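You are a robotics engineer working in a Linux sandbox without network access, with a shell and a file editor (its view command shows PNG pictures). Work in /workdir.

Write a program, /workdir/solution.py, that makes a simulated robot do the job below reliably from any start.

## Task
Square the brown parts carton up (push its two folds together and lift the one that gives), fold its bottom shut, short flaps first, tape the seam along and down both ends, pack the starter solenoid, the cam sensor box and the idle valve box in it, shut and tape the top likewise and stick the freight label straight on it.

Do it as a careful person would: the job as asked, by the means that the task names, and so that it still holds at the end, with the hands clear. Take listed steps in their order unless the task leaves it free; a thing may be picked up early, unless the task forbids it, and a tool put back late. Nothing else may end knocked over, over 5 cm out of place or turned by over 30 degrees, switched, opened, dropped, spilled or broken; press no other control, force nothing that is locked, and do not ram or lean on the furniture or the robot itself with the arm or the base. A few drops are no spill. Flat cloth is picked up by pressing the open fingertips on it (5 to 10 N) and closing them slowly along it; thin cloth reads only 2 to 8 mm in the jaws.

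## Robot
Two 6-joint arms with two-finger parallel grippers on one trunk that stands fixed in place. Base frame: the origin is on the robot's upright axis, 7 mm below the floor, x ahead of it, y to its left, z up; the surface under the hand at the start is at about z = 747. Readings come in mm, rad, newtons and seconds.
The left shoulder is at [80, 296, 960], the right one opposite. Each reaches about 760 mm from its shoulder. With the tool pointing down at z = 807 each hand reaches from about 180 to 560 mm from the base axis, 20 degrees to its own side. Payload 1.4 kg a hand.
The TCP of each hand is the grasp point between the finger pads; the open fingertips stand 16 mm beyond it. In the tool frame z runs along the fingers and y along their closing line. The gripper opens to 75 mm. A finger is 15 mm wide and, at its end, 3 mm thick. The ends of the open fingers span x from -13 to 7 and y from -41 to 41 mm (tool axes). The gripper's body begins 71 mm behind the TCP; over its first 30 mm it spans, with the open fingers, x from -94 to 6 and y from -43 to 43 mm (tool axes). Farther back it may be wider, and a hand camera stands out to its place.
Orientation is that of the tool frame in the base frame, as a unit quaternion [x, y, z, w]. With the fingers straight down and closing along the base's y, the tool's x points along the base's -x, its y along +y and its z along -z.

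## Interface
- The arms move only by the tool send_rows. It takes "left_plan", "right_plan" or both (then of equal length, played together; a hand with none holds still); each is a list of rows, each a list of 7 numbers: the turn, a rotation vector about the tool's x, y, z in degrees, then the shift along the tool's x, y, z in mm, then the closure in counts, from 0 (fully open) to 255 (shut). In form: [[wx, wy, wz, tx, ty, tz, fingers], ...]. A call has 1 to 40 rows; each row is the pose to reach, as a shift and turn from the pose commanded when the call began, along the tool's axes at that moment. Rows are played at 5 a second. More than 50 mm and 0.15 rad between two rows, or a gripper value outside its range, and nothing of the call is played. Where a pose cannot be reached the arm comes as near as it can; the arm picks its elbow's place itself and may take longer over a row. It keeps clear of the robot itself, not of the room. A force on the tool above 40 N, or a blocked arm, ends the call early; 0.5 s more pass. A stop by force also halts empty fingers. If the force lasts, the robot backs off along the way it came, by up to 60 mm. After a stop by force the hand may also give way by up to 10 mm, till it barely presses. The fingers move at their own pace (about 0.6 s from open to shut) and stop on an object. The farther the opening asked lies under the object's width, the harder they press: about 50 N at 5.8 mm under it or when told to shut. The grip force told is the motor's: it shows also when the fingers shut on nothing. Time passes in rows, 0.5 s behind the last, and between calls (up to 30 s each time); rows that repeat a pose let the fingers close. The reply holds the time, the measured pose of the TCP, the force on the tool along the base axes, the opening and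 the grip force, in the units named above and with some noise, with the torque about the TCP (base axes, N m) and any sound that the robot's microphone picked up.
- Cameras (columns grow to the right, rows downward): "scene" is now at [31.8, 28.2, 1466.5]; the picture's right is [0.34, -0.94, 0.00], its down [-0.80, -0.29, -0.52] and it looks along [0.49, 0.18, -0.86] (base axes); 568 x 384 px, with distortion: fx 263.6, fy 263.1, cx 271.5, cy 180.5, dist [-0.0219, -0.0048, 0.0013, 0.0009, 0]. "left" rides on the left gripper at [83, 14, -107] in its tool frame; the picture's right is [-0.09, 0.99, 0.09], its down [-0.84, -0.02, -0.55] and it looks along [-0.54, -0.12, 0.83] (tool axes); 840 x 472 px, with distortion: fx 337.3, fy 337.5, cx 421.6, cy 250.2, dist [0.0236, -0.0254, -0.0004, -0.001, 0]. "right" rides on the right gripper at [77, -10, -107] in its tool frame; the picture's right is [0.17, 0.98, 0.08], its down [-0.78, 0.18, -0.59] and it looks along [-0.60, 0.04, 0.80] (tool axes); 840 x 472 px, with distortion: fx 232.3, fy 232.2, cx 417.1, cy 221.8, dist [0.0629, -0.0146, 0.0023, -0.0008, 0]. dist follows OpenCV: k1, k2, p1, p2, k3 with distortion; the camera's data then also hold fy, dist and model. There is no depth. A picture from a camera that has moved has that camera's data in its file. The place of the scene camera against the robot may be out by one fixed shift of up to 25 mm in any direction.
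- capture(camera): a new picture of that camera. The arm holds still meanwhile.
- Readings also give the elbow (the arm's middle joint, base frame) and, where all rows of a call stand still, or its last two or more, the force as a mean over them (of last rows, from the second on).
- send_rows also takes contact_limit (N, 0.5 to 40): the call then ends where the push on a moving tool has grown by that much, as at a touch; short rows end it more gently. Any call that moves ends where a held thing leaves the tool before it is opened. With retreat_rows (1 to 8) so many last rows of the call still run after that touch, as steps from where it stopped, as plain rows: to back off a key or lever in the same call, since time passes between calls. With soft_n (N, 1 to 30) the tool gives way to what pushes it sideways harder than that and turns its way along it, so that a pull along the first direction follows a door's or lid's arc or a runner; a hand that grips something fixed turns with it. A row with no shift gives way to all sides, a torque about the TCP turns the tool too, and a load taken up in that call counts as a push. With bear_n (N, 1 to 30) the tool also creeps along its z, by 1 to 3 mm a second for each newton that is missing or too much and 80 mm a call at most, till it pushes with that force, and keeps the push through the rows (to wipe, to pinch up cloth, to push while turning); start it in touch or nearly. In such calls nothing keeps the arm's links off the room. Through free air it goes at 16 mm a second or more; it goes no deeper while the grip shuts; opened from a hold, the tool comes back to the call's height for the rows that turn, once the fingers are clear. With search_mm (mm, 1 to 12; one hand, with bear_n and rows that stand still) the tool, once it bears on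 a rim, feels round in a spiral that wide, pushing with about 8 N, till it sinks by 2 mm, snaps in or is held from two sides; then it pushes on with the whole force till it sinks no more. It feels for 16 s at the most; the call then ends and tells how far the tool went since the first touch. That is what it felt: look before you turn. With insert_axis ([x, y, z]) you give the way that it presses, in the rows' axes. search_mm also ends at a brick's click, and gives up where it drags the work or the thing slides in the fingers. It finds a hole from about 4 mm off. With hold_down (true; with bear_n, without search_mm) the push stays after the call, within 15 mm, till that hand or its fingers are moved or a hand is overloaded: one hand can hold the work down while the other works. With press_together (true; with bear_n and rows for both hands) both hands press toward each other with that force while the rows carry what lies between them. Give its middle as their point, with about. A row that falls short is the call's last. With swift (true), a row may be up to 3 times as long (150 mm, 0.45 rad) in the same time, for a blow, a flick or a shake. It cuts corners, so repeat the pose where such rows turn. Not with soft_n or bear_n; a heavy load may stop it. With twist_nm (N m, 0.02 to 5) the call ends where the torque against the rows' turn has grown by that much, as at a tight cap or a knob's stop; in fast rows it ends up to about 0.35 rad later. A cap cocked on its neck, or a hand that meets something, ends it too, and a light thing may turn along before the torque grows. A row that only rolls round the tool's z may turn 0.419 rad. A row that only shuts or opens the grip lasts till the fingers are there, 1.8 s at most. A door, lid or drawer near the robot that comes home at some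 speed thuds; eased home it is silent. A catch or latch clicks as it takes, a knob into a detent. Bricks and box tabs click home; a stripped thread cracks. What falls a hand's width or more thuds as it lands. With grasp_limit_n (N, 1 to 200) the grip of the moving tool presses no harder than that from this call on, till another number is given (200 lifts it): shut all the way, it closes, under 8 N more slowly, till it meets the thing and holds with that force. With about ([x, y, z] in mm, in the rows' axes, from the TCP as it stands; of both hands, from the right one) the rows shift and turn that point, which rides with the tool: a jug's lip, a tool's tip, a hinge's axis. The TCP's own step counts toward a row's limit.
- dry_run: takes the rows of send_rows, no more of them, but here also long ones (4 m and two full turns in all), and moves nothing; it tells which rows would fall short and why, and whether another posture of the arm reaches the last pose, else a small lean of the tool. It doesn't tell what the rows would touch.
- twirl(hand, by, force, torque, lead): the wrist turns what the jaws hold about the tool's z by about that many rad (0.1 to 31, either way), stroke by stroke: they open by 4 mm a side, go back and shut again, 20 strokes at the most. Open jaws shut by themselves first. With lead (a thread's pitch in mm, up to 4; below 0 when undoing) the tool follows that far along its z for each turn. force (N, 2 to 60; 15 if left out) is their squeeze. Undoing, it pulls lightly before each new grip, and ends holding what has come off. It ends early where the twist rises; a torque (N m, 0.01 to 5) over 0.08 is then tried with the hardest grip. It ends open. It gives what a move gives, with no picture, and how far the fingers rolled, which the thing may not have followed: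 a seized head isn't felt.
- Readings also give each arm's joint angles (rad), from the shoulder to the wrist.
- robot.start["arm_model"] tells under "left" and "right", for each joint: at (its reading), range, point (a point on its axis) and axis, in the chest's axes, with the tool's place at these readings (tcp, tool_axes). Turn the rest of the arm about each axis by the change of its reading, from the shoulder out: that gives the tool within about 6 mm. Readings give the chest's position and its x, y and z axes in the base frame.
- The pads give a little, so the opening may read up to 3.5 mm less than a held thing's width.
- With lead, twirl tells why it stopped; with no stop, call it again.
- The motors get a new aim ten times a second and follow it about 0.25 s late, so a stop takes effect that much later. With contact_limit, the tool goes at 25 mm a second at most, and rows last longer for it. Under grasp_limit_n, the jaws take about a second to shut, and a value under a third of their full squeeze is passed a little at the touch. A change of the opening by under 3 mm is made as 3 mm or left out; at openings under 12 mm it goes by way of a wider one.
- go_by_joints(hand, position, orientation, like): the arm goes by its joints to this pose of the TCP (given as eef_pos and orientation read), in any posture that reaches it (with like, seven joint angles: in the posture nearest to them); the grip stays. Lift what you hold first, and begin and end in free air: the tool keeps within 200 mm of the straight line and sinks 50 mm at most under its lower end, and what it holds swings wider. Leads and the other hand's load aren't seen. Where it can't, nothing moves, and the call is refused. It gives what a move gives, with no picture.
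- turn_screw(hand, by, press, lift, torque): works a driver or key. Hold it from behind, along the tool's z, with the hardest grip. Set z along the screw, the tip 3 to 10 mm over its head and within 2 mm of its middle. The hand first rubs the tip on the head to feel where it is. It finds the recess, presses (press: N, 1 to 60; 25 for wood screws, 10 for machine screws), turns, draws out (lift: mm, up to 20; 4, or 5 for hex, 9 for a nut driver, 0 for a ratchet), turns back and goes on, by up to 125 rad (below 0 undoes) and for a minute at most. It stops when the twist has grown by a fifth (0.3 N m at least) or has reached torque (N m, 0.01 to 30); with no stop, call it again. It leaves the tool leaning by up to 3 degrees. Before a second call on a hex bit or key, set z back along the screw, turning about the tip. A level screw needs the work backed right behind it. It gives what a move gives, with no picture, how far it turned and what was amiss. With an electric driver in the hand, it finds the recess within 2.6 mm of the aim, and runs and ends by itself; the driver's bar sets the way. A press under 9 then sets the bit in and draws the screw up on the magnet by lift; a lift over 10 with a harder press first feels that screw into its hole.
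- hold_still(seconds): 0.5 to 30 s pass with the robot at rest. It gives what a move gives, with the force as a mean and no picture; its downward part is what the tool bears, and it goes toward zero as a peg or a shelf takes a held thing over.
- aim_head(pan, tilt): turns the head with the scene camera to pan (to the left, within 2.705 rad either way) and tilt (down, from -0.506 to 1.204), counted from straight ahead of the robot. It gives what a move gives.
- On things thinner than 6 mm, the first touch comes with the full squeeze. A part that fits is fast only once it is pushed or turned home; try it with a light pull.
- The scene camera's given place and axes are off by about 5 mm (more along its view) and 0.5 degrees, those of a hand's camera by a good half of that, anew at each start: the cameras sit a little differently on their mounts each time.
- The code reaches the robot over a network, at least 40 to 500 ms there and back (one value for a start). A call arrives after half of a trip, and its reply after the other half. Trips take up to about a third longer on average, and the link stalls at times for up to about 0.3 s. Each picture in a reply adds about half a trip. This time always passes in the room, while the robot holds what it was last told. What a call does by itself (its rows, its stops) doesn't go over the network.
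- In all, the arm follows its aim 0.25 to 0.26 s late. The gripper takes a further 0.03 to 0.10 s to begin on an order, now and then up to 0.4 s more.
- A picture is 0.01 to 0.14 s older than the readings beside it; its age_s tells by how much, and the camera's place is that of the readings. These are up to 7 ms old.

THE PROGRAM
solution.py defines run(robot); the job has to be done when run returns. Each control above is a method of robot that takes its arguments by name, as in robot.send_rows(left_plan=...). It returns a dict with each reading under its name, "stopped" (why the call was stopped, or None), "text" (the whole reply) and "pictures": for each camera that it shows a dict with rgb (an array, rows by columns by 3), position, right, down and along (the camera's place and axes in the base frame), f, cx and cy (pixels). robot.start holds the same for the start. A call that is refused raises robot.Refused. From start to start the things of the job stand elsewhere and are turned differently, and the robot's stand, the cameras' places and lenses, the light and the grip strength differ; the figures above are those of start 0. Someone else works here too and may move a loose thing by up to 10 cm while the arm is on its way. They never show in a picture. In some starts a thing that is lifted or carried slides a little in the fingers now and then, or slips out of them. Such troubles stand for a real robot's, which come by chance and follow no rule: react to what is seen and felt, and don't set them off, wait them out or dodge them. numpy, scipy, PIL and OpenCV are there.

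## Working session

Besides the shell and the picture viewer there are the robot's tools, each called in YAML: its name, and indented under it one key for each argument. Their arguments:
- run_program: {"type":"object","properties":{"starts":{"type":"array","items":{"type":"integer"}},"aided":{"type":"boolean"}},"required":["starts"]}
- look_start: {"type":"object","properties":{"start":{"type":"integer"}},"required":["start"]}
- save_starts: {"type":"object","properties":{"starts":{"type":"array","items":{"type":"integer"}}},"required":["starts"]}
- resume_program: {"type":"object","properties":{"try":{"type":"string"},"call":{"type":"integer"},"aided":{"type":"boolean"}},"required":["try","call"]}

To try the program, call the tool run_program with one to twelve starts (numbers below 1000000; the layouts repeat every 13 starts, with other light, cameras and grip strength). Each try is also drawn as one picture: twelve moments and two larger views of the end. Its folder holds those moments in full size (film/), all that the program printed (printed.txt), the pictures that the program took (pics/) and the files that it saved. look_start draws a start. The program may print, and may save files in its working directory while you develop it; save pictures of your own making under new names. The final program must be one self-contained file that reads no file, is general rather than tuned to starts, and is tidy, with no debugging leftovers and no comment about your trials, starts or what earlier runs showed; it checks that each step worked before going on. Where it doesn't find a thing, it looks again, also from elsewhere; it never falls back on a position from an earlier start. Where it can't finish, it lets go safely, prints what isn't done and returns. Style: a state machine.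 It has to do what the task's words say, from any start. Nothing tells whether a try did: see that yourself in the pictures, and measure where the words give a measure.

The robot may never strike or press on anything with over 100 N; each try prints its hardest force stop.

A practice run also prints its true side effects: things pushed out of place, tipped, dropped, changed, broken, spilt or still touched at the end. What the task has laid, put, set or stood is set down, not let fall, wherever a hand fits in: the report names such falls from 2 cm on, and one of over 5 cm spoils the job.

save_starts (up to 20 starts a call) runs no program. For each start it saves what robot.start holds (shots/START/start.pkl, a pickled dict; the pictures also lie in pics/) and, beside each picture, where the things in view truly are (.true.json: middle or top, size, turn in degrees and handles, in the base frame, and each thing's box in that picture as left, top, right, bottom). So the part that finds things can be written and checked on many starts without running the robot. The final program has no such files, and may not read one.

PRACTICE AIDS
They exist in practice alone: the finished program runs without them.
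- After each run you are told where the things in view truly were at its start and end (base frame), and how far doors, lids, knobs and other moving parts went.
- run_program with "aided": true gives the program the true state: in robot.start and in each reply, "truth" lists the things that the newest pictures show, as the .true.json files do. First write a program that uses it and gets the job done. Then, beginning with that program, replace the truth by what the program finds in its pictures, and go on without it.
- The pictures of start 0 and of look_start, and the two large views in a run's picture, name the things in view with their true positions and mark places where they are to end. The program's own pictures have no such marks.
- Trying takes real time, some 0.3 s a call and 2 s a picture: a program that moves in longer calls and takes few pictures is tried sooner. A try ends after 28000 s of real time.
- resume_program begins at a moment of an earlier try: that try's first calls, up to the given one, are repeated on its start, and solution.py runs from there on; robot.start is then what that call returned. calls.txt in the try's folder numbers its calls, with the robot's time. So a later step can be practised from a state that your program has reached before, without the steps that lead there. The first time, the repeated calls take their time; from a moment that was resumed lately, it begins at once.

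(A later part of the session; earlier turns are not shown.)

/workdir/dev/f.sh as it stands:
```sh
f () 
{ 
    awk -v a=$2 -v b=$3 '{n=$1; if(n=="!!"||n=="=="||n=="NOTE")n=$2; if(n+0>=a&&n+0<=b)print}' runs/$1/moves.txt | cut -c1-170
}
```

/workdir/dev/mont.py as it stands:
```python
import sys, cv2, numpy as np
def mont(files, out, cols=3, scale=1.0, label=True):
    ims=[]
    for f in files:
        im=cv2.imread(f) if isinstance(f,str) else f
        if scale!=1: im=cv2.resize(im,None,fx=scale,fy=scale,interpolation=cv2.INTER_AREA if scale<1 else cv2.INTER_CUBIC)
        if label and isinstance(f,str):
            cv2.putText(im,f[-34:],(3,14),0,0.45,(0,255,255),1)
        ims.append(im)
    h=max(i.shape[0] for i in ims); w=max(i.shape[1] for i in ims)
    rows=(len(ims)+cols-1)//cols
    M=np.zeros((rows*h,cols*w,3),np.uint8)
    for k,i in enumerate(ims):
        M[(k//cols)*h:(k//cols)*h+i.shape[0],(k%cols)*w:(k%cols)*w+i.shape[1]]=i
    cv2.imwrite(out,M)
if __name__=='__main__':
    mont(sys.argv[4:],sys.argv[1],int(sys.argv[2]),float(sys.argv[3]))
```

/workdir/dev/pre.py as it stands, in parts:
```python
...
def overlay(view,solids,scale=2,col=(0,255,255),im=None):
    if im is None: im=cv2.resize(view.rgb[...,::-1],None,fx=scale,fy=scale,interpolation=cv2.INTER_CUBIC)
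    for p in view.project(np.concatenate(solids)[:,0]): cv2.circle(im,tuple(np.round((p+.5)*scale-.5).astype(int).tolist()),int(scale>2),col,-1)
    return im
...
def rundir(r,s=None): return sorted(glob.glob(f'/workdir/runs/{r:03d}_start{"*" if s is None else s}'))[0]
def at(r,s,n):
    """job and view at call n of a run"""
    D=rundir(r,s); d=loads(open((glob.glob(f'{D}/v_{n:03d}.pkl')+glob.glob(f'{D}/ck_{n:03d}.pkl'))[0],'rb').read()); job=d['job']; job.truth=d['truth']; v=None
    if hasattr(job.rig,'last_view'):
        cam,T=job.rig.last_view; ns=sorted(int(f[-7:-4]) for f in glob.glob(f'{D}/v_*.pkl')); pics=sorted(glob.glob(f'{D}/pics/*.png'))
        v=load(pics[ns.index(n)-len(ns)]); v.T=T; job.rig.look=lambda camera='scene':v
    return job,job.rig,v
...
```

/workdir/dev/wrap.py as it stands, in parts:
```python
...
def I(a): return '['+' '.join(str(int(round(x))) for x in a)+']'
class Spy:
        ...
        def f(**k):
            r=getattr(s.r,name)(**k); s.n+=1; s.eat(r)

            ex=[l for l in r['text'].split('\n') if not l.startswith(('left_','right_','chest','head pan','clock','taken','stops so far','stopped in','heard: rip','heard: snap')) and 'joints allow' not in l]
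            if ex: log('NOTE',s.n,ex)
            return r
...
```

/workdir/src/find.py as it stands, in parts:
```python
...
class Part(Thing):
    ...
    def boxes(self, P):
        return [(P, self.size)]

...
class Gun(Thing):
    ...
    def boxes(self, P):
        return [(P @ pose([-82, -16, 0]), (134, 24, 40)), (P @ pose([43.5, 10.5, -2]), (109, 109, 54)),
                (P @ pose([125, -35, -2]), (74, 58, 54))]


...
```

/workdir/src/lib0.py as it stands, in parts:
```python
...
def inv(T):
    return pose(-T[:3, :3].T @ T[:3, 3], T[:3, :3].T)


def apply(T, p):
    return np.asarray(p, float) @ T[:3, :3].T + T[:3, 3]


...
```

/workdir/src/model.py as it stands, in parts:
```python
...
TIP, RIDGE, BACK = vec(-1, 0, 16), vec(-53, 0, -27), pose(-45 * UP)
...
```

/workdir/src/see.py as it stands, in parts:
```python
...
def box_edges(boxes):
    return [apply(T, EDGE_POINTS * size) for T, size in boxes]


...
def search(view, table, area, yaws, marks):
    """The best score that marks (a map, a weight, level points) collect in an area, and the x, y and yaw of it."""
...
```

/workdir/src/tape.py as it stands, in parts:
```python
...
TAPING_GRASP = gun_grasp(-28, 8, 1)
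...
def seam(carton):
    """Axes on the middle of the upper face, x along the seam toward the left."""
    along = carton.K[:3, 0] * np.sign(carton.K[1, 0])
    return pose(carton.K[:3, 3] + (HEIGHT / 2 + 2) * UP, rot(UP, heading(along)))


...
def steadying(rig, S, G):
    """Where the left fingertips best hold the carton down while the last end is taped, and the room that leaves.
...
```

```bash
cd /workdir && cat src/fold.py
```

```text
BOTTOM, TOP = 1, -1
SHORT_SIDES, LONG_SIDES = (0, 2), (1, 3)
# The angle between the walls, the push on the folds and how far the right fingers reach down past theirs.
PARTING = ((2, 4, 9), (6, 6, 10), (6, 22, 10), (10, 26, 10.5), (15, 26, 11), (22, 14, 12), (30, 9, 13.5), (45, 6, 16))
SQUARING = ((60, 5, 19), (75, 3, 27), (90, 3, 26), (100, 4, 24), (110, 4, 22))


def front_of(carton):
    """The x, y and yaw of the wall on which the carton lies."""
    return vec(*wall(carton.K, 3, carton.square)[:2, 3], heading(carton.K[:3, 0]))


def opened(rig, front, square):
    return Carton(lying(rig.table, *front, square), square)


def fold_push(rig, front, hand, angle, force=0.0, depth=20.0):
    """The axes of a hand's fingertips, and their push: the left stops one fold, the right lifts the one that gives."""
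    F = pose([*front[:2], rig.table], rot(UP, front[2])) @ pose(-LENGTH / 2 * X)
    u, v = F[:3, 0], F[:3, 1]
    stop, fold = apply(F, [-3, 0, 3]), apply(F, [LENGTH + WIDTH * cosd(angle) + 1, 0, WIDTH * sind(angle) + 3])
    across, depth = unit(fold - stop), min(depth, fold[2] - rig.table + 0.7)
    if hand == "left":
        return pose(stop, frame(rot(v, -np.clip(angle - 70, 33, 42)) @ -UP, -u)), 0.85 * force * (across @ u) * u - 4 * UP, stop
    R = frame(rot(v, -np.clip(0.35 * (angle - 30), 0, 25)) @ -UP, -u)
    return tip_at(fold, R, (0, 3 + 0.2 * depth, -depth)), -force * across, fold


def squaring_hold(rig, front, hand):
    """The tool's pose in its fingertips' axes, leaning along the fold as the arm needs it, and the room that leaves."""
    choices = [(aside, lean, roll) for aside in (0, -20, 20) for lean in range(-42, 43, 7) for roll in (0, 180)]
    tools = np.array([tip_at(aside * X, rot(Y, lean) @ rot(UP, roll), TIP) for aside, lean, roll in choices])
    frames = np.array([fold_push(rig, front, hand, angle)[0] for angle in (2, 2, 2, 60, 100, 140, 110)])
    frames[[0, 1, -1], :3, 3] += np.outer([70, 0, 25], UP) - np.outer([9, 9, 30], SIDE[hand] * rot(UP, front[2]) @ X)
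    ways = frames[None] @ tools[:, None]
    above = (moved(ways[:, 2], behind_tips()) @ vec(0, 0, 1, -1)).min(1) - frames[2, 2, 3]
    spare = np.minimum(leeway(rig, hand, ways, ("carton", "bench", "arm"), 0), np.minimum(4 * above, 22))
    best = np.argmax(spare - [0.15 * abs(aside) + 0.12 * abs(lean) for aside, lean, _ in choices])
    return tools[best], spare[best]


def squaring_rooms(rig, carton):
    """A function that yields the rooms for squaring up the flat carton somewhere else and standing it on end from there."""
    G, room = flap_pinches(Carton(np.eye(4), 86), BOTTOM)
    goals, start, clear = standing_places(rig), carton.K, min(footing(rig, carton.boxes()), 8)
    ends = {h: np.minimum(3 * room, np.max([pinch_room(rig, h, K, G) for K in goals], 0)) for h in HANDS}

    def rooms(there):
        front = front_of(there)
        yield min(footing(rig, opened(rig, front, angle).boxes()) for angle in (2, 120, 140)) + 5
        yield footing(rig, carton.boxes(blend(start, there.K, 0.5))) - clear + 14
        yield min(on_bench(rig, *apply(there.K, reach * X)[:2]) - least for reach, least in ((-195, 20), (0, 55), (195, -30)))
        for hand in HANDS:
            yield squaring_hold(rig, front, hand)[1]
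        yield max(np.minimum(end[end > 8], pinch_room(rig, h, lying(rig.table, *front, 86), G[end > 8])).max(initial=-50)
                  for h, end in ends.items()) - 4

    return rooms


def square_up(rig, carton, vigour):
    """Pushes the carton's two folds together, and on past square so that it stays open."""
    front, start = front_of(carton), np.clip(carton.square - 15, 2, 45)
    u, holds = rot(UP, front[2]) @ X, {h: squaring_hold(rig, front, h)[0] for h in HANDS}

    def keys(hand, stages):
        return [pushing(T @ holds[hand], *push) for T, *push in (fold_push(rig, front, hand, *stage) for stage in stages)]

    first = {h: pose(-9 * SIDE[h] * u) @ keys(h, [(start, 0)])[0][0] for h in HANDS}
    front[:2] -= 9 * u[:2]
    travel(rig, "left", pose(70 * UP) @ first["left"], SHUT, rest=0)
    reach_for_carton(rig, "right", pose(70 * UP) @ first["right"], SHUT)
    rig.move(rest=0, **{h: pose(14 * UP) @ T for h, T in first.items()})
    rig.move(speed=35, left=[first["left"], pushing(first["left"], -3 * UP)], right=first["right"])
    parting = [(angle, vigour * force, depth) for angle, force, depth in PARTING if angle >= start]
    rig.move(speed=80, **{h: keys(h, parting) for h in HANDS})
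    if np.linalg.norm(apply(rig.tool("left"), TIP) - apply(rig.tool("right"), TIP)) > LENGTH + WIDTH - 12:
        rig.move(speed=80, **{h: keys(h, [(22, 4, 12), (6, 0, 10)]) for h in HANDS})
        raise Failed("the carton's folds have not given")
    rig.move(speed=80, **{h: keys(h, SQUARING) for h in HANDS})
    carton.become(rig, opened(rig, front, SQUARING[-1][0]))
    rig.move(rest=0, left=pose(25 * (UP - u)) @ rig.aim("left"))
    park(rig, "left")
    rig.move(speed=65, rest=15, right=keys("right", ((125, 4), (140, 4))))
    rig.move(speed=80, right=keys("right", [(angle, 0) for angle in range(140, 60, -15)]))
    carton.become(rig, opened(rig, front, 86))


def drag_plan(rig, carton, goal):
    """The room, and each hand's way, for sliding the carton by its upper face, the fingertips clear of a tape."""
    top = corners(carton.boxes())[:, 2].max() - 3
    ends = [pose([*K[:2, 3], top], rot(UP, heading(K[:3, 0]))) for K in (carton.K, goal)]
    level = np.array([pose(lift * UP) @ blend(*ends, s) for s, lift in ((0, 35), (0, 0), (0.5, 0), (1, 0), (1, 35))])
    width = 126 if abs(carton.K[2, 2]) > 0.5 else 60
    spots = patch(0, 0, 0, 320, 160, 80) if carton.square < 45 else patch(0, 0, 0, 190, width, 95)
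    R = attitudes(-UP, 45, 15, 30)
    tools = tip_at(spots[:, None], R, TIP).reshape(-1, 4, 4)
    ways, firsts, spots = level[None] @ tools[:, None], len(R) * np.arange(len(spots)), np.repeat(spots, len(R), 0)
    upright = np.minimum(4 * (moved(tools, behind_tips()) @ vec(0, 0, 1, -1)).min(1) + 6, -55 * tools[:, 2, 2] - 30)
    spare = {hand: np.minimum(leeway(rig, hand, ways, ("carton", "arm", "bench"), 0), upright) for hand in HANDS}
    a, b = ((np.argsort(-spare[hand].reshape(-1, len(R)), 1)[:, :5] + firsts[:, None]).ravel() for hand in HANDS)
    right = swept(rig, "right", ways[b, 1:4], 0)
    gap = np.array([ball_gap(left, right).min(1) for left in swept(rig, "left", ways[a, 1:4], 0)])
    span = np.linalg.norm(spots[a, None] - spots[b], axis=2) - 0.3 * np.linalg.norm(spots[a, None] + spots[b], axis=2)
    room = np.minimum(np.minimum(spare["left"][a, None], spare["right"][b]), np.minimum(gap - 20, span / 8 - 6))
    i, j = np.unravel_index(room.argmax(), room.shape)
    return room.max(), {"left": ways[a[i]], "right": ways[b[j]]}


def drag(rig, carton, goal, down=5.0):
    """Slides the carton over the bench, as far toward the goal as the hands reach."""
    for share in (1, 0.6, 0.3):
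        K = blend(carton.K, goal, share)
        room, ways = drag_plan(rig, carton, K)
        if room > 3:
            break
    else:
        raise Failed("the carton's top is out of reach")
    keys = {}
    for hand, (_, *way, _) in ways.items():
        run = apply(way[-1], TIP) - apply(way[0], TIP)
        force = 0.36 * down * run / max(np.linalg.norm(run), 8) - down * UP
        keys[hand] = [way[0], pushing(way[0], -down * UP)] + [pushing(T, force, apply(T, TIP)) for T in way]
    travel(rig, "left", ways["left"][0], SHUT, rest=0)
    reach_for_carton(rig, "right", ways["right"][0], SHUT)
    rig.move(speed=80, rest=2, **keys)
    rig.move(speed=80, **{hand: list(way[-2:]) for hand, way in ways.items()})
    carton.become(rig, carton.at(K))


def flap_pinches(carton, end, sides=range(4)):
    """Tool poses, in the carton's axes, that pinch a flap by its free edge, and the room that each leaves."""
    G = np.array([hinge(np.eye(4), side, end, carton.square) @ turn(Y, -carton.flaps(end)[side])
                  @ pose([0, s * ((WIDTH, LENGTH)[side % 2] / 2 - 34), FLAP - 14], rot(X, lean) @ frame(-UP, face * X))
                  for side in sides for s in np.linspace(-1, 1, 7) for lean in range(-60, 61, 10) for face in (1, -1)])
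    room = box_gap(moved(np.stack([G, G @ BACK], 1), hand_balls(40)), carton.boxes(np.eye(4))).min(1)
    return G[room > 3], room[room > 3]


def pinch_room(rig, hand, K, G):
    return leeway(rig, hand, np.stack([K @ G @ BACK, K @ G, pose(45 * UP) @ K @ G], 1), ("carton", "arm"), 40)


def pinch(rig, hand, T):
    reach_for_carton(rig, hand, T @ BACK, closure(40))
    rig.move(speed=80, **{hand: T})
    rig.grip(**{hand: SHUT})
    if not 1.2 < rig.opening(hand) < 9:
        raise Failed("the fingers missed a flap")


def unpinch(rig, hand, width):
    if rig.arms[hand].load.any():
        rig.move(**{hand: rig.aim(hand)})
    rig.grip(**{hand: closure(width)})
    rig.move(**{hand: rig.aim(hand) @ BACK})


def standing_places(rig):
    """Poses of the carton standing bottom up, clear of the things."""
    def at(x, y, yaw):
        return pose([x, y, rig.table + HEIGHT / 2 + FLAP], rot(UP, yaw))

    def rooms(place):
        return footing(rig, carton_boxes(at(*place))) - 15, on_bench(rig, *place[:2]) - 110

    return [at(*roomiest(places_round(vec(440, -110, yaw), (0, 15, 30), (0, -20, -40), 0), rooms, 15)[0])
            for yaw in (90, 105, 120, 135)]


def carry_plan(rig, carton, goals):
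    """The room, the hand, the handiest of the goals and the pinch on an unfolded bottom flap that gets the carton there."""
    G, room = flap_pinches(carton, BOTTOM, np.flatnonzero(carton.bottom < 15))
    plans = []
    for hand in HANDS:
        first = np.minimum(pinch_room(rig, hand, carton.K, G), 3 * room)
        for goal in goals:
            both = np.minimum(first, pinch_room(rig, hand, goal, G))
            plans.append((both.max(), hand, goal, G[np.argmax(both)]))
    return max(plans, key=lambda plan: plan[0])


def carry(rig, carton, *goals):
    """Lifts the carton by a flap and sets it down at one of the goals."""
    room, hand, goal, G = carry_plan(rig, carton, goals)
    if room <= 0:
        raise Failed("no flap of the carton is within reach")
    arm, up = rig.arms[hand], pose((25 if carton.K[2, 2] > 0.5 else 45) * UP)
    pinch(rig, hand, carton.K @ G)
    arm.take(outline_balls(carton.boxes(inv(G)), 5.0), seat=carton.K @ G)
    rig.move(**{hand: up @ carton.K @ G})
    travel(rig, hand, up @ goal @ G, skip=("carton",))
    rig.move(speed=60, rest=2, **{hand: goal @ G})
    arm.take()
    carton.become(rig, carton.at(goal))
    unpinch(rig, hand, 40)


def without_flap(carton, end, side):
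    angles = [None if s == side else a for s, a in enumerate(carton.flaps(end))]
    return carton_boxes(carton.K, *((angles, carton.top) if end == BOTTOM else (carton.bottom, angles)))


def rest_angle(fold):
    """The angle to which a flap springs back."""
    return 0.6 * fold - 6


def crease_ways(carton, end, side, angles):
    """Tool poses that pinch a flap, twist the carton square and fold the flap through those angles; their room."""
    half = (WIDTH / 2 - 44, LENGTH / 2 - 19)[side % 2]
    places = np.array([pose([0, s, FLAP - 12], rot(X, lean) @ frame(-UP, face * X)) for face in (1, -1)
                       for s in np.linspace(-half, half, 7) for lean in range(-90, 91, 10)])
    start = carton.flaps(end)[side]
    stages = [(carton.square, start)] + [(89, max(angle, start)) for angle in angles]
    ways = np.array([hinge(carton.K, side, end, w) @ turn(Y, -a) for w, a in stages])[None] @ places[:, None]
    own = box_gap(moved(ways[:, 1:], hand_balls(14)), without_flap(carton, end, side)).min(1)
    return ways, np.minimum(own, box_gap(moved(ways[:, 0], hand_balls(40)), carton.boxes()))


def bend_plan(rig, carton, end, side):
    """The room, the hand, the angle and the way for breaking a flap's crease."""
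    best = (-np.inf,)
    for fold in ((54, 46), (78, 70, 62))[side % 2]:
        ways, own = crease_ways(carton, end, side, np.linspace(0, fold, 4))
        for hand in HANDS:
            spare = np.minimum(leeway(rig, hand, ways, ("carton", "arm"), 14), 3 * own)
            spare = np.minimum(spare, 100 * rig.margin(hand, ways[:, [0, 3]] @ BACK).min(1) + 8)
            best = max(best, (spare.max(), hand, fold, ways[np.argmax(spare)]), key=lambda b: b[0])
        if best[0] > 12:
            break
    return best


def steady(rig, carton, end, sides, hand, other_balls, spread=0.0):
    """Holds the carton down by one of these unfolded flaps and draws that outward by `spread`, clear of the other
    arm's balls. False if there is no room."""
    G, room = flap_pinches(carton, end, sides)
    room = np.minimum(pinch_room(rig, hand, carton.K, G), np.minimum(3 * room, 25))
    G, room = carton.K @ G[room > 0], room[room > 0]
    room = np.minimum(room, [ball_gap(balls, other_balls.reshape(-1, 4)) - 20 for balls in swept(rig, hand, G, 40)])
    if room.max(initial=0) < 3:
        return False
    T = G[np.argmax(room - 0.03 * np.linalg.norm((G - carton.K)[:, :2, 3], axis=1))]
    outward = T[:3, 1] * np.sign(T[:3, 1] @ (T - carton.K)[:3, 3])
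    pinch(rig, hand, T)
    rig.move(speed=80, rest=0, **{hand: pushing(pose(spread * outward) @ T, -6 * UP)})
    return True


def bend(rig, carton, end, side, neighbour=None):
    """Pinches a flap, twists the carton square by it, and breaks its crease. A neighbour is held out of its way."""
    room, hand, fold, way = bend_plan(rig, carton, end, side)
    if room <= 0:
        raise Failed("a flap is out of reach")
    helped = neighbour and steady(rig, carton, end, [neighbour], OTHER[hand], swept(rig, hand, way, 40), 9)
    pinch(rig, hand, way[0])
    press = (2.8, 5.0)[side % 2]
    rig.move(speed=90, rest=2, **{hand: [pushing(T, -share * press * UP, carton.K[:3, 3])
                                         for T, share in zip(way[1:], (0.35, 0.75, 0.95, 1))]})
    jammed = apart(rig.tool(hand), way[-1]) > 45 or rig.opening(hand) > 15
    rig.move(speed=120, **{hand: list(way[:1:-1]) if jammed else [way[3], blend(way[2], way[3], 0.6)]})
    carton.square = max(carton.square, 88.0)
    carton.become(rig, carton.folded(end, side, 18 if jammed else rest_angle(fold)))
    unpinch(rig, hand, 20)
    if helped:
        unpinch(rig, OTHER[hand], 40)
    if jammed:
        raise Failed("something keeps a flap from folding")


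def tuck(rig, carton, side, reach=48.0):
    """Pushes a bent short bottom flap down with one open finger; the jaws then over-fold it, so that it stays."""
    H, start = hinge(carton.K, side, BOTTOM, carton.square), carton.bottom[side]
    angles = np.r_[start - 22, np.linspace(start, 135, 7)]
    tips = np.array([apply(turn(Y, -a), [3, 0, reach]) for a in angles])
    tips = np.vstack([tips[0] + 45 * UP, tips])
    R = np.array([rot(X, lean) @ frame(-UP, face * X) for lean in range(-30, 31, 6) for face in (1, -1)])
    tools = np.concatenate([tip_at(s * Y + 39 * X, R, TIP) for s in range(-50, 51, 10)])
    ways = H @ pose(tips)[None] @ tools[:, None]
    own = box_gap(moved(ways, hand_balls(75)), without_flap(carton, BOTTOM, side)).min(1)
    hand, way = handiest(rig, ways, 75, 3 * own, "a short flap is out of reach", [[8 * SIDE[h] * H[1, 0]] for h in HANDS])
    in_the_way = [[side + 1]] * int(carton.square < 85)
    steadied = any(steady(rig, carton, BOTTOM, sides, OTHER[hand], swept(rig, hand, way[::2], 75))
                   for sides in (*in_the_way, np.flatnonzero(carton.bottom < 15)))
    reach_for_carton(rig, hand, way[0], OPEN)
    rig.move(speed=70, rest=2, **{hand: [pushing(T, -np.interp(a - start, (0, 30), (0, 5)) * UP, apply(H, tip))
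                                         for T, a, tip in zip(way[1:], angles, tips[1:])]})
    for width in (55, 38, 24):
        depth = math.sqrt(reach ** 2 - min(width - 7, 34) ** 2)
        T = pose(H[:3, :3] @ (vec(3 - width / 2, 0, -depth) - tips[-1] - 39 * X)) @ way[-1]
        with suppress(Slipped):
            rig.move(speed=60, rest=2, grips={hand: closure(width)}, **{hand: pushing(T, -3 * UP)})
    resisted = (rig.tool(hand) - T)[2, 3] > -2.5
    rig.grip(rows=2, **{hand: closure(62)})
    rig.move(speed=70, grips={hand: OPEN}, **{hand: [way[-1], way[-3], pose(70 * UP) @ way[-3]]})
    if resisted:
        carton.become(rig, carton.folded(BOTTOM, side, rest_angle(157)))
    park(rig, hand)
    if steadied:
        unpinch(rig, OTHER[hand], 40)
    if not resisted:
        raise Failed("a short flap has not gone in")


def ridge_tools(yaws, point=RIDGE, pitch=47):
    """Tool poses that lay the sloped edge of the shut fingers about level along these headings, a point of it at the origin."""
    return np.array([tip_at(np.zeros(3), rot(UP, yaw) @ rot(X, lean) @ rot(Y, pitch) @ frame(-UP, Y), point)
                     for yaw in yaws for lean in range(-30, 31, 10)])


def press_shut(rig, carton, end, side):
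    """Lays the fingers' edge on the edge of a bent long flap and presses it shut, which leaves it half shut."""
    H, start = hinge(carton.K, side, end), carton.flaps(end)[side]
    angles = np.linspace(start, 90, 5)
    edges = np.array([apply(turn(Y, -a), [2, 0, FLAP]) for a in angles])
    edges = np.vstack([edges[0] + 30 * UP, edges, edges[1] + 45 * UP])
    tools = np.concatenate([pose(along * Y) @ ridge_tools([yaw], vec(-5, 0, 16) - vec(16, 0, 17) / cosd(yaw), 34)
                            for along in range(-60, 61, 20) for yaw in range(-48, 49, 12)])
    hand, (above, *way, away) = handiest(rig, H @ pose(edges)[None] @ tools[:, None], 0.0, 22, "a long flap is out of reach",
                                         -0.05 * np.abs(tools[:, 1, 3]) - 12 * np.abs(tools[:, 1, 2]))
    reach_for_carton(rig, hand, above, SHUT)
    rig.move(speed=70, rest=2, **{hand: [pushing(T, -press * UP, apply(H, edge)) for T, edge, press in zip(way, edges[1:], (1, 4, 6.5, 8, 9))]})
    shut = (rig.tool(hand) - way[-1])[2, 3] < 22
    rig.move(speed=90, **{hand: [way[-1], way[2], away]})
    if not shut:
        raise Failed("a long flap does not shut")
    carton.become(rig, carton.folded(end, side, rest_angle(89)))


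def push_down(rig, carton, end, side, fold=114, reach=56, press=4):
    """Pushes a bent short flap down on to the parts with the shut fingertips."""
    H, start = hinge(carton.K, side, end), carton.flaps(end)[side]
    angles, direction = np.r_[start - 24, np.linspace(start, fold, 6)], unit(-UP - 0.3 * H[:3, 0])
    tips = pose([apply(H @ turn(Y, -a), [2, 0, reach]) for a in angles])
    ways = tips[None] @ tip_at(np.zeros(3), attitudes(direction, 40, 10, 20), TIP)[:, None]
    own = np.min([box_gap(moved(ways[:, k], behind_tips()), carton.folded(end, side, max(a, start)).boxes())
                  for k, a in enumerate(angles)], 0)
    ways = np.concatenate([pose(40 * UP) @ ways[:, :1], ways, pose(60 * UP) @ ways[:, 2:3]], 1)
    hand, (above, *way, away) = handiest(rig, ways, 0.0, np.minimum(3 * own + 6, 25), "a flap is out of reach",
                                         5 * ways[:, 0, :3, 2] @ direction)
    reach_for_carton(rig, hand, above, SHUT)
    rig.move(speed=70, rest=2, **{hand: [pushing(T, -np.interp(a - start, (0, 30), (0, press)) * UP)
                                         for T, a in zip(way, angles)]})
    rig.move(speed=90, **{hand: [way[-1], way[-3], away]})
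    carton.become(rig, carton.folded(end, side, rest_angle(fold)))
```

```bash
cd /workdir && . dev/f.sh; f 103_start89 453 460 | cut -c1-190; for d in runs/103_start* runs/099_start*; do grep -E 'down_the_near_end<tape l\[' $d/moves.txt | awk -v d=${d##*/} '{ $2=""; printf "%s %s |", (NR==1?d:""), $0} END{print ""}' | sed 's/ o0.0//g; s/ r\[[-0-9 ]*\]//g'; done
```

```text
  453 along_the_seam<tape r[522 -87 1021] d[0 0 -5] r[0 1 0] F[1 0 4] o21.9 l[473 -49 856] d[1 2 -1] r[0 0 0] F[0 0 15] o50.0 rip
  454 along_the_seam<tape r[498 -69 1022] d[0 0 -4] r[0 1 0] F[1 -1 4] o21.9 l[384 16 926] d[1 1 -2] r[0 0 0] F[0 0 0] o50.0 rip
  455 travel<park l[320 434 1009] d[0 -1 1] r[0 0 0] F[-2 -1 -2] o50.0
  456 along_the_seam<tape r[370 25 1008] d[-1 2 -3] r[1 2 0] F[1 0 2] o21.9 rip rip rip
  457 travel<down_the_near_end l[506 62 880] d[0 0 2] r[0 0 0] F[-1 -1 0] o0.0
  458 down_the_near_end<tape l[504 26 856] d[2 3 0] r[1 0 1] F[0 1 14] o0.0
  459 down_the_near_end<tape r[347 41 999] d[-1 1 -2] r[1 1 0] F[1 0 1] o21.9 l[504 26 856] d[2 3 0] r[1 0 1] F[-1 0 18] o0.0 rip
  460 down_the_near_end<tape r[311 69 978] d[0 2 3] r[1 0 0] F[1 1 -4] o21.9 l[504 26 855] d[2 3 -1] r[1 0 1] F[2 0 18] o0.0

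103_start89 217  l[502 -35 936] d[-2 5 1] F[-1 2 16] | 224  l[497 -5 961] d[0 -1 -1] F[2 -1 0] | 458  l[504 26 856] d[2 3 0] F[0 1 14] | 465  l[505 63 863] d[-1 1 -15] F[4 -1 -5] |
103_start90 228  l[485 -12 943] d[0 3 1] F[2 1 17] | 235  l[485 14 969] d[-1 -1 -5] F[1 0 0] | 433  l[513 -39 859] d[0 3 -2] F[1 1 16] | 440  l[516 -2 880] d[3 1 -4] F[1 0 -1] |
103_start91 218  l[490 -20 944] d[-2 2 0] F[-2 1 14] | 225  l[491 12 972] d[2 0 -2] F[1 0 -1] | 445  l[464 14 868] d[0 3 -2] F[0 0 16] | 452  l[472 33 907] d[-1 0 -1] F[0 0 0] |
103_start92 215  l[488 -18 935] d[-2 3 2] F[1 0 18] | 222  l[493 10 961] d[1 -1 -3] F[5 -2 1] | 436  l[524 -54 855] d[-3 2 1] F[2 0 16] | 443  l[525 -23 881] d[-1 -2 -2] F[4 -1 0] |
103_start93 222  l[510 -31 944] d[-2 6 1] F[0 0 16] | 229  l[505 -1 968] d[1 0 -1] F[0 0 0] | 446  l[477 -54 864] d[1 5 1] F[2 3 17] | 452  l[478 -21 885] d[0 0 -1] F[1 -1 0] |
103_start94 218  l[484 -21 943] d[2 0 0] F[0 1 14] | 225  l[478 12 967] d[0 -1 -5] F[2 1 1] | 430  l[478 -55 866] d[2 5 -3] F[-1 1 16] | 437  l[479 -39 904] d[-1 -1 -4] F[0 0 -1] |
103_start95 217  l[527 -35 940] d[-2 4 1] F[-1 2 17] | 224  l[521 -4 962] d[1 -1 -3] F[1 -1 0] | 424  l[461 11 865] d[2 3 -1] F[1 1 16] | 431  l[466 28 900] d[-1 -2 -4] F[-1 1 0] |
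103_start96 233  l[490 -13 934] d[0 3 1] F[1 -1 17] | 240  l[491 15 956] d[-2 0 -8] F[0 0 0] | 482  l[524 23 851] d[1 3 -1] F[2 1 16] | 490  l[522 59 868] d[-4 1 -5] F[-3 1 0] |
103_start97 220  l[508 -28 940] d[-3 2 0] F[-1 0 14] | 227  l[498 0 972] d[0 0 0] F[0 0 -1] | 407  l[541 22 858] d[-1 3 -2] F[1 0 15] | 416  l[539 56 879] d[1 -2 -4] F[0 -1 0] |
103_start98 217  l[494 -29 944] d[4 1 2] F[-1 0 15] | 224  l[485 3 968] d[0 -1 -3] F[1 0 1] | 414  l[493 -39 861] d[1 5 0] F[1 2 16] | 421  l[490 -8 867] d[-2 -3 -17] F[1 -2 -2] |
103_start99 220  l[496 -32 934] d[-3 5 5] F[-3 3 17] | 227  l[488 -14 964] d[0 -2 -1] F[1 0 0] | 427  l[493 -20 852] d[2 3 2] F[-3 1 15] | 434  l[483 12 858] d[-8 0 -22] F[1 -2 -4] |
099_start78 218  l[492 -17 945] d[0 3 0] F[0 0 15] | 225  l[489 13 966] d[-1 0 -7] F[0 0 -1] | 468  l[490 -26 863] d[-1 6 -1] F[-1 2 16] | 486  l[485 4 869] d[-5 -2 -18] F[0 -4 -4] |
099_start79 215  l[486 -21 937] d[-1 2 2] F[2 0 17] | 222  l[491 8 966] d[1 -1 -1] F[0 0 0] | 258  l[503 -39 937] d[-4 4 2] F[0 0 17] | 270  l[503 -13 968] d[0 2 -1] F[-5 2 -2] |
099_start80 223  l[485 -15 947] d[-1 2 2] F[0 1 16] | 230  l[481 15 971] d[-2 -3 -3] F[-4 1 -1] | 433  l[492 -71 864] d[2 6 0] F[1 2 16] | 440  l[489 -43 871] d[-3 -4 -16] F[1 -2 -3] |
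099_start81 217  l[509 -36 943] d[3 1 0] F[-2 1 14] | 224  l[503 -2 970] d[0 0 -2] F[0 -1 1] | 421  l[512 -56 862] d[0 6 0] F[-1 1 14] | 431  l[506 -25 867] d[-6 -2 -18] F[1 -2 -2] |
099_start82 217  l[509 -31 942] d[1 3 2] F[1 0 15] | 224  l[506 -2 968] d[1 -1 -2] F[1 -1 0] | 423  l[565 20 861] d[-1 5 0] F[0 1 16] | 430  l[560 53 880] d[0 0 -3] F[-3 1 0] |
099_start83 263  l[511 -27 931] d[-2 1 0] F[-1 1 16] | 270  l[508 4 958] d[-1 -2 -3] F[4 -2 1] |
099_start84 219  l[505 -39 943] d[-3 1 1] F[0 -1 16] | 226  l[495 -11 971] d[0 -1 -2] F[2 -1 0] | 405  l[543 27 861] d[0 6 -1] F[2 1 18] | 412  l[535 56 869] d[-4 -3 -16] F[4 -2 -4] |
099_start85 217  l[515 -28 945] d[6 1 1] F[-2 0 13] | 224  l[505 4 968] d[-1 -1 -5] F[1 0 0] | 424  l[508 -16 866] d[1 5 0] F[0 0 16] | 434  l[505 13 892] d[0 0 -3] F[4 -2 0] |
099_start86 220  l[509 -41 932] d[7 0 5] F[0 -1 15] | 228  l[491 -12 956] d[0 -1 -2] F[0 -1 0] | 438  l[507 -9 852] d[15 6 6] F[3 1 17] | 445  l[497 23 863] d[-1 0 -5] F[-4 1 0] |
099_start87 227  l[504 -35 947] d[-2 1 3] F[1 1 17] | 234  l[501 -3 970] d[-1 -1 -4] F[-1 0 0] | 413  l[513 -52 868] d[-1 1 2] F[-2 1 16] | 420  l[513 -21 892] d[1 -1 -3] F[0 0 0] |
```

```bash
cd /workdir && cat > /tmp/c.py <<'EOF'
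exec(open('/workdir/dev/pre.py').read())
ims=[]
for R,S,n in ((103,88,88),(103,88,97),(103,89,431),(103,89,472)):
    ns=sorted(int(f[-7:-4]) for f in glob.glob(rundir(R,S)+'/v_*.pkl')); n=max(m for m in ns if m<=n)
    job,rig,v=at(R,S,n)
    im=overlay(v,box_edges(job.carton.boxes()),3)
    ims.append(im[200:750,380:1180])
cv2.imwrite('/tmp/m.jpg',np.vstack([np.hstack(ims[:2]),np.hstack(ims[2:])]))
EOF
python3 /tmp/c.py
```

```text
(no output)
```

View /tmp/m.jpg

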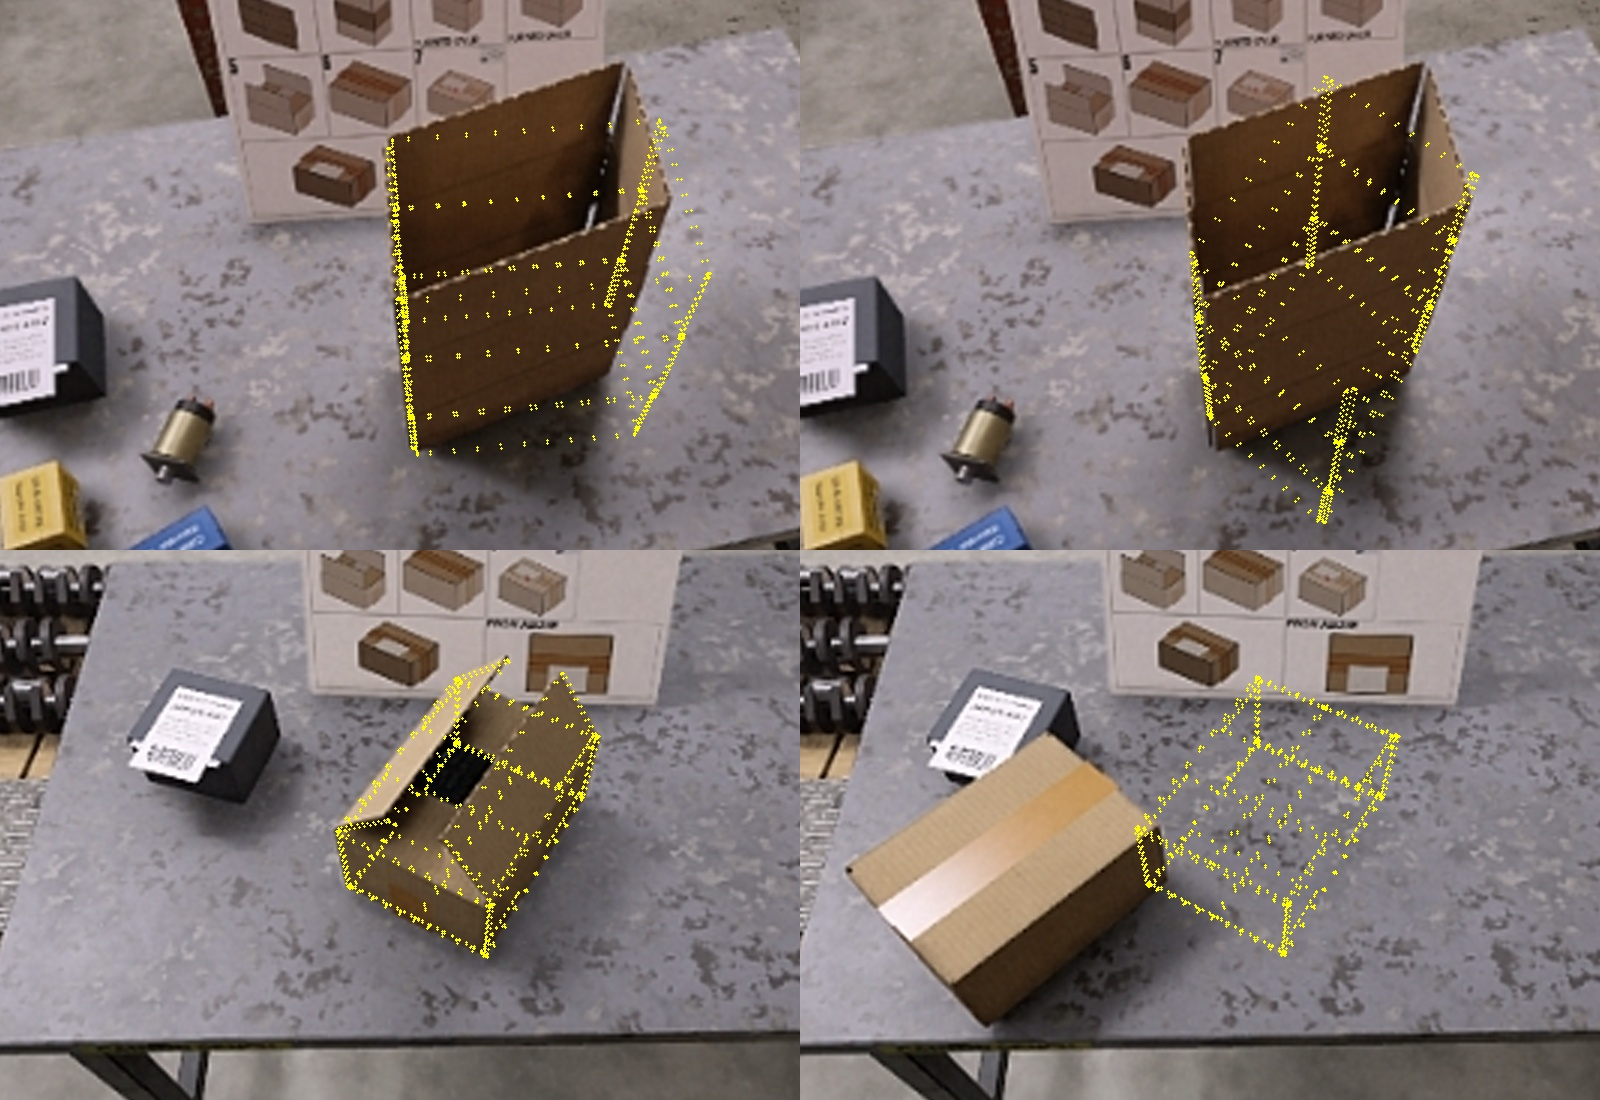

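```bash
cd /workdir && cat > /tmp/c.py <<'EOF'
exec(open('/workdir/dev/pre.py').read())
import re
for R in (99,103):
  for D in sorted(glob.glob(f'/workdir/runs/{R:03d}_*')):
    S=int(D.split('start')[1]); L=open(D+'/moves.txt').read().split('\n')
    idx=[i for i,l in enumerate(L) if 'down_the_near_end<tape l[' in l]
    for a,b in zip(idx[::2],idx[1::2]):
        n=int(L[a].split()[0]); ns=sorted(int(f[-7:-4]) for f in glob.glob(D+'/v_*.pkl')); m=max(k for k in ns if k<=n)
        job,rig,v=at(R,S,m); Sx=seam(job.carton); T,sp=steadying(rig,Sx,TAPING_GRASP); A=inv(Sx)@T
        seen=next((l for l in L[b:] if ' seen ' in l),'')
        print(R,S,n,'tip',I(apply(A,TIP)),'x',I(100*A[:3,0]),'y',I(100*A[:3,1]),'z',I(100*A[:3,2]),re.search(r'd\[.*?\]',L[b])[0],re.search(r'd \[.*?\]',seen)[0] if seen else '')
EOF
python3 /tmp/c.py; grep -n "TIP\b.*=\|RIDGE.*=\|BACK *=" src/*.py | head; sed -n '/^def hand_balls/,/^def arm_balls/p' src/*.py; cat src/label.py
```

```text
99 78 218 tip [40 -65 0] x [81 1 -58] y [-33 -81 -48] z [-48 58 -65] d[-1 0 -7] d [1 -3 2]
99 78 468 tip [40 -65 0] x [82 29 -50] y [-18 -69 -70] z [-55 66 -51] d[-5 -2 -18] d [-6 30 1]
99 79 215 tip [40 -65 0] x [58 -45 -68] y [-74 -65 -19] z [-35 61 -71] d[1 -1 -1] d [1 -4 2]
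99 79 258 tip [10 -65 0] x [59 -47 -65] y [-68 -73 -9] z [-43 50 -75] d[0 2 -1] d [0 -1 0]
99 80 223 tip [40 -65 0] x [81 1 -58] y [-33 -81 -48] z [-48 58 -65] d[-2 -3 -3] d [3 -5 3]
99 80 433 tip [40 -65 0] x [82 28 -51] y [-19 -69 -69] z [-54 66 -51] d[-3 -4 -16] d [40 132 13]
99 81 217 tip [40 -65 0] x [75 -27 -60] y [-50 -82 -26] z [-43 50 -75] d[0 0 -2] d [3 -3 2]
99 81 421 tip [10 -65 0] x [82 29 -50] y [-18 -69 -70] z [-55 66 -51] d[-6 -2 -18] d [3 31 8]
99 82 217 tip [40 -65 0] x [70 -20 -69] y [-53 -79 -31] z [-48 58 -66] d[1 -1 -2] d [3 -3 1]
99 82 423 tip [10 -65 0] x [82 30 -49] y [-17 -69 -70] z [-55 66 -52] d[0 0 -3] d [0 0 0]
99 83 263 tip [10 -65 0] x [70 -20 -69] y [-53 -79 -31] z [-48 58 -66] d[-1 -2 -3] 
99 84 219 tip [10 -65 0] x [69 -19 -70] y [-44 -88 -19] z [-58 44 -69] d[0 -1 -2] d [3 -1 1]
99 84 405 tip [70 -65 0] x [69 71 13] y [54 -39 -74] z [-48 58 -66] d[-4 -3 -16] d [-10 108 0]
99 85 217 tip [10 -65 0] x [54 -39 -75] y [-69 -71 -12] z [-48 58 -66] d[-1 -1 -5] d [2 -1 1]
99 85 424 tip [10 -65 0] x [79 30 -53] y [-11 -78 -61] z [-60 55 -59] d[0 0 -3] d [0 0 0]
99 86 220 tip [10 -65 0] x [69 -19 -70] y [-44 -88 -19] z [-58 44 -69] d[0 -1 -2] d [1 -3 1]
99 86 438 tip [40 -65 0] x [70 71 12] y [53 -40 -75] z [-48 58 -65] d[-1 0 -5] d [-1 -2 0]
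99 87 227 tip [10 -65 0] x [70 -20 -69] y [-53 -79 -31] z [-48 58 -66] d[-1 -1 -4] d [2 -3 1]
99 87 413 tip [70 -65 0] x [-43 74 51] y [89 43 12] z [-14 51 -85] d[1 -1 -3] d [0 0 0]
103 89 217 tip [10 -65 0] x [79 30 -53] y [-11 -78 -61] z [-60 55 -59] d[0 -1 -1] d [1 -3 2]
103 89 458 tip [70 -65 0] x [87 23 -43] y [-21 -62 -76] z [-44 75 -49] d[-1 1 -15] d [0 0 0]
103 90 228 tip [10 -65 0] x [70 -19 -69] y [-53 -79 -31] z [-48 58 -66] d[-1 -1 -5] d [2 -2 1]
103 90 433 tip [40 -65 0] x [84 46 -30] y [3 -60 -80] z [-55 66 -51] d[3 1 -4] d [0 0 0]
103 91 218 tip [40 -65 0] x [70 -20 -69] y [-53 -79 -31] z [-48 58 -66] d[2 0 -2] d [2 -3 1]
103 91 445 tip [70 -65 0] x [-43 74 51] y [89 43 12] z [-14 51 -85] d[-1 0 -1] d [0 0 0]
103 92 215 tip [40 -65 0] x [58 -45 -68] y [-73 -65 -19] z [-35 61 -71] d[1 -1 -3] d [1 -3 1]
103 92 436 tip [40 -65 0] x [69 -20 -69] y [-54 -79 -31] z [-48 58 -65] d[-1 -2 -2] d [0 0 0]
103 93 222 tip [10 -65 0] x [79 30 -53] y [-11 -78 -61] z [-60 55 -59] d[1 0 -1] d [2 -5 3]
103 93 446 tip [40 -65 0] x [82 28 -51] y [-19 -69 -69] z [-54 66 -51] d[0 0 -1] d [-3 6 0]
103 94 218 tip [40 -65 0] x [70 -20 -69] y [-53 -79 -31] z [-48 58 -66] d[0 -1 -5] d [4 -2 2]
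103 94 430 tip [40 -65 0] x [-44 76 48] y [87 50 0] z [-24 42 -88] d[-1 -1 -4] d [1 0 -1]
103 95 217 tip [10 -65 0] x [79 30 -53] y [-11 -78 -61] z [-60 55 -59] d[1 -1 -3] d [1 -2 2]
103 95 424 tip [70 -65 0] x [-43 74 51] y [89 43 12] z [-14 51 -85] d[-1 -2 -4] d [1 0 0]
103 96 233 tip [10 -65 0] x [70 -20 -69] y [-53 -79 -31] z [-48 58 -66] d[-2 0 -8] d [3 -3 1]
103 96 482 tip [70 -65 0] x [87 23 -43] y [-21 -62 -76] z [-44 75 -49] d[-4 1 -5] d [0 0 0]
103 97 220 tip [10 -65 0] x [69 -19 -70] y [-44 -88 -19] z [-58 44 -69] d[0 0 0] d [1 -2 2]
103 97 407 tip [40 -65 0] x [84 47 -29] y [5 -59 -80] z [-55 66 -52] d[1 -2 -4] d [0 0 0]
103 98 217 tip [10 -65 0] x [78 4 -63] y [-25 -90 -37] z [-58 44 -69] d[0 -1 -3] d [2 -2 1]
103 98 414 tip [40 -65 0] x [84 45 -30] y [3 -60 -80] z [-55 66 -51] d[-2 -3 -17] d [48 211 18]
103 99 220 tip [10 -65 0] x [61 -49 -62] y [-62 -79 1] z [-49 38 -78] d[0 -2 -1] d [0 -3 2]
103 99 427 tip [70 -65 0] x [70 70 12] y [53 -40 -75] z [-48 58 -65] d[-8 0 -22] d [8 115 2]
src/fold.py:306:def ridge_tools(yaws, point=RIDGE, pitch=47):
src/model.py:7:TIP, RIDGE, BACK = vec(-1, 0, 16), vec(-53, 0, -27), pose(-45 * UP)
src/tape.py:214:    off_middle = np.linalg.norm((tools @ np.r_[TIP, 1])[:, :3] - S[:3, 3], axis=1)
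def hand_balls(width):
    """Balls (x, y, z, radius in the tool's axes) that fill out a hand opened to `width`."""
    finger = FINGER_BALLS + [0, width / 2, 0, 0]
    return np.vstack([finger, finger * [1, -1, 1, 1], BODY_BALLS])


def behind_tips():
    balls = hand_balls(0.0)
    return balls[balls[:, 2] < -5]


def moved(T, balls):
    centres = balls[:, :3] @ np.swapaxes(T[..., :3, :3], -1, -2) + T[..., None, :3, 3]
    return np.concatenate([centres, np.broadcast_to(balls[:, 3:], centres.shape[:-1] + (1,))], -1)


def arm_balls(arm, q, tool_balls):
LABEL_PITCHES, LABEL_ASIDE = (10, 20, 30, 40, 50), 31


def label_end(L, pitch):
    """The axes of the free third of a label at L when that is bent up."""
    return L @ pose(-LABEL[0] / 6 * X) @ turn(Y, pitch)


def label_rooms(rig, hand, L, G, widths):
    """For each pinch G of the label at L, the pitch that leaves most room, and that room."""
    arm, near, rooms = rig.arms[hand], rig.room["feeder"][:1] + rig.room["carton"], []
    for pitch, width in zip(LABEL_PITCHES, widths):
        E = label_end(L, pitch)
        ways = np.stack([E @ pose(-35 * X) @ G, E @ G, pose(90 * UP) @ E @ G], 1)
        close = np.minimum(4 * box_gap(moved(E @ G, hand_balls(width)), near),
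                           1.5 * box_gap(arm_balls(arm, arm.joints(E @ G)[0], BODY_BALLS), near))
        spare = np.minimum(leeway(rig, hand, ways, ("arm", "feeder", "carton"), width), close)
        rooms.append(np.minimum(spare, 20) - 0.12 * abs(pitch - 22))
    return np.array(LABEL_PITCHES)[np.argmax(rooms, 0)], np.max(rooms, 0)


def label_plan(rig, carton, L):
    """The room, the hand, its pinch, the label's place on the carton and the pitches to take and to lay it with."""
    G = np.array([tip_at(vec(-22, -22 * sind(yaw), 0), rot(UP, yaw) @ frame(X, face * UP), TIP)
                  for yaw in range(-90, 91, 10) for face in (1, -1)])
    plans = []
    for hand in HANDS:
        take, first = label_rooms(rig, hand, L, G, np.minimum(24 + 76 * sind(LABEL_PITCHES), 75))
        for place in (seam(carton) @ pose(side * LABEL_ASIDE * Y) @ turn(UP, way) for side in (1, -1) for way in (0, 180)):
            lay, second = label_rooms(rig, hand, place, G, [4] * len(LABEL_PITCHES))
            k = np.argmax(np.minimum(first, second) + 0.1 * (first + second))
            plans.append((min(first[k], second[k]), hand, G[k], place, take[k], lay[k]))
    return max(plans, key=lambda plan: plan[0])


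def lay_label(rig, carton, feeder):
    """Peels the label off its feeder by its free end and lays it on the carton, along the seam. Gives its place."""
    room, hand, G, place, take, lay = label_plan(rig, carton, feeder.P)
    if room <= -3:
        raise Failed("the label is out of reach")
    arm, ahead = rig.arms[hand], place[:3, 0]
    travel(rig, hand, label_end(feeder.P, take) @ pose(-35 * X) @ G, closure(24 + 76 * sind(take)))
    feeder.confirm(rig, "scene")
    T = label_end(feeder.P, take) @ G
    rig.move(speed=50, rest=2, **{hand: T})
    rig.grip(**{hand: SHUT})
    rig.move(speed=60, **{hand: pose(90 * UP) @ T})
    T = label_end(place, lay) @ G
    arm.take(moved(inv(G), outline_balls([(turn(Y, 18) @ pose(38 * X), (76, 76, 4))])))
    travel(rig, hand, pose(90 * UP) @ T)
    arm.take()
    view, shades, arms = survey(rig)
    if feeder.presence(view, np.where(arms, np.nan, feeder.paint(shades))) > 0.6 * feeder.plainness:
        raise Failed("the label has stayed on the feeder")
    feeder.plainness = 0.0
    rig.move(speed=45, rest=2, **{hand: [pose(60 * UP + 24 * ahead) @ T, pose(30 * UP + 8 * ahead) @ T, T]})
    rig.grip(**{hand: closure(14)})
    rig.move(speed=40, **{hand: [pose(-30 * ahead) @ T, pose(40 * UP - 45 * ahead) @ T]})
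    return place


def rub_label(rig, place):
    """Presses the label on all over with the shut fingertips."""
    points, R = apply(place, [[x, y, 0] for x in (38, 0, -38) for y in (-22, 0, 22)]), attitudes(-UP, 60, 12, 20)
    ways = pose(points)[None] @ tip_at(np.zeros(3), R, TIP)[:, None]
    room = 4 * (moved(ways[:, 0], behind_tips()) @ vec(0, 0, 1, -1) - place[2, 3]).min(1) + 12
    hand, way = handiest(rig, ways, 0.0, np.minimum(room, 22), "the label cannot be reached", -10 * R[:, 2, 2])
    up = pose(20 * UP)
    travel(rig, hand, up @ way[0], SHUT, rest=0)
    rig.move(speed=90, **{hand: [key for T in way for key in (up @ T, T, *[pushing(T, -10 * UP)] * 3, T, up @ T)]})
```

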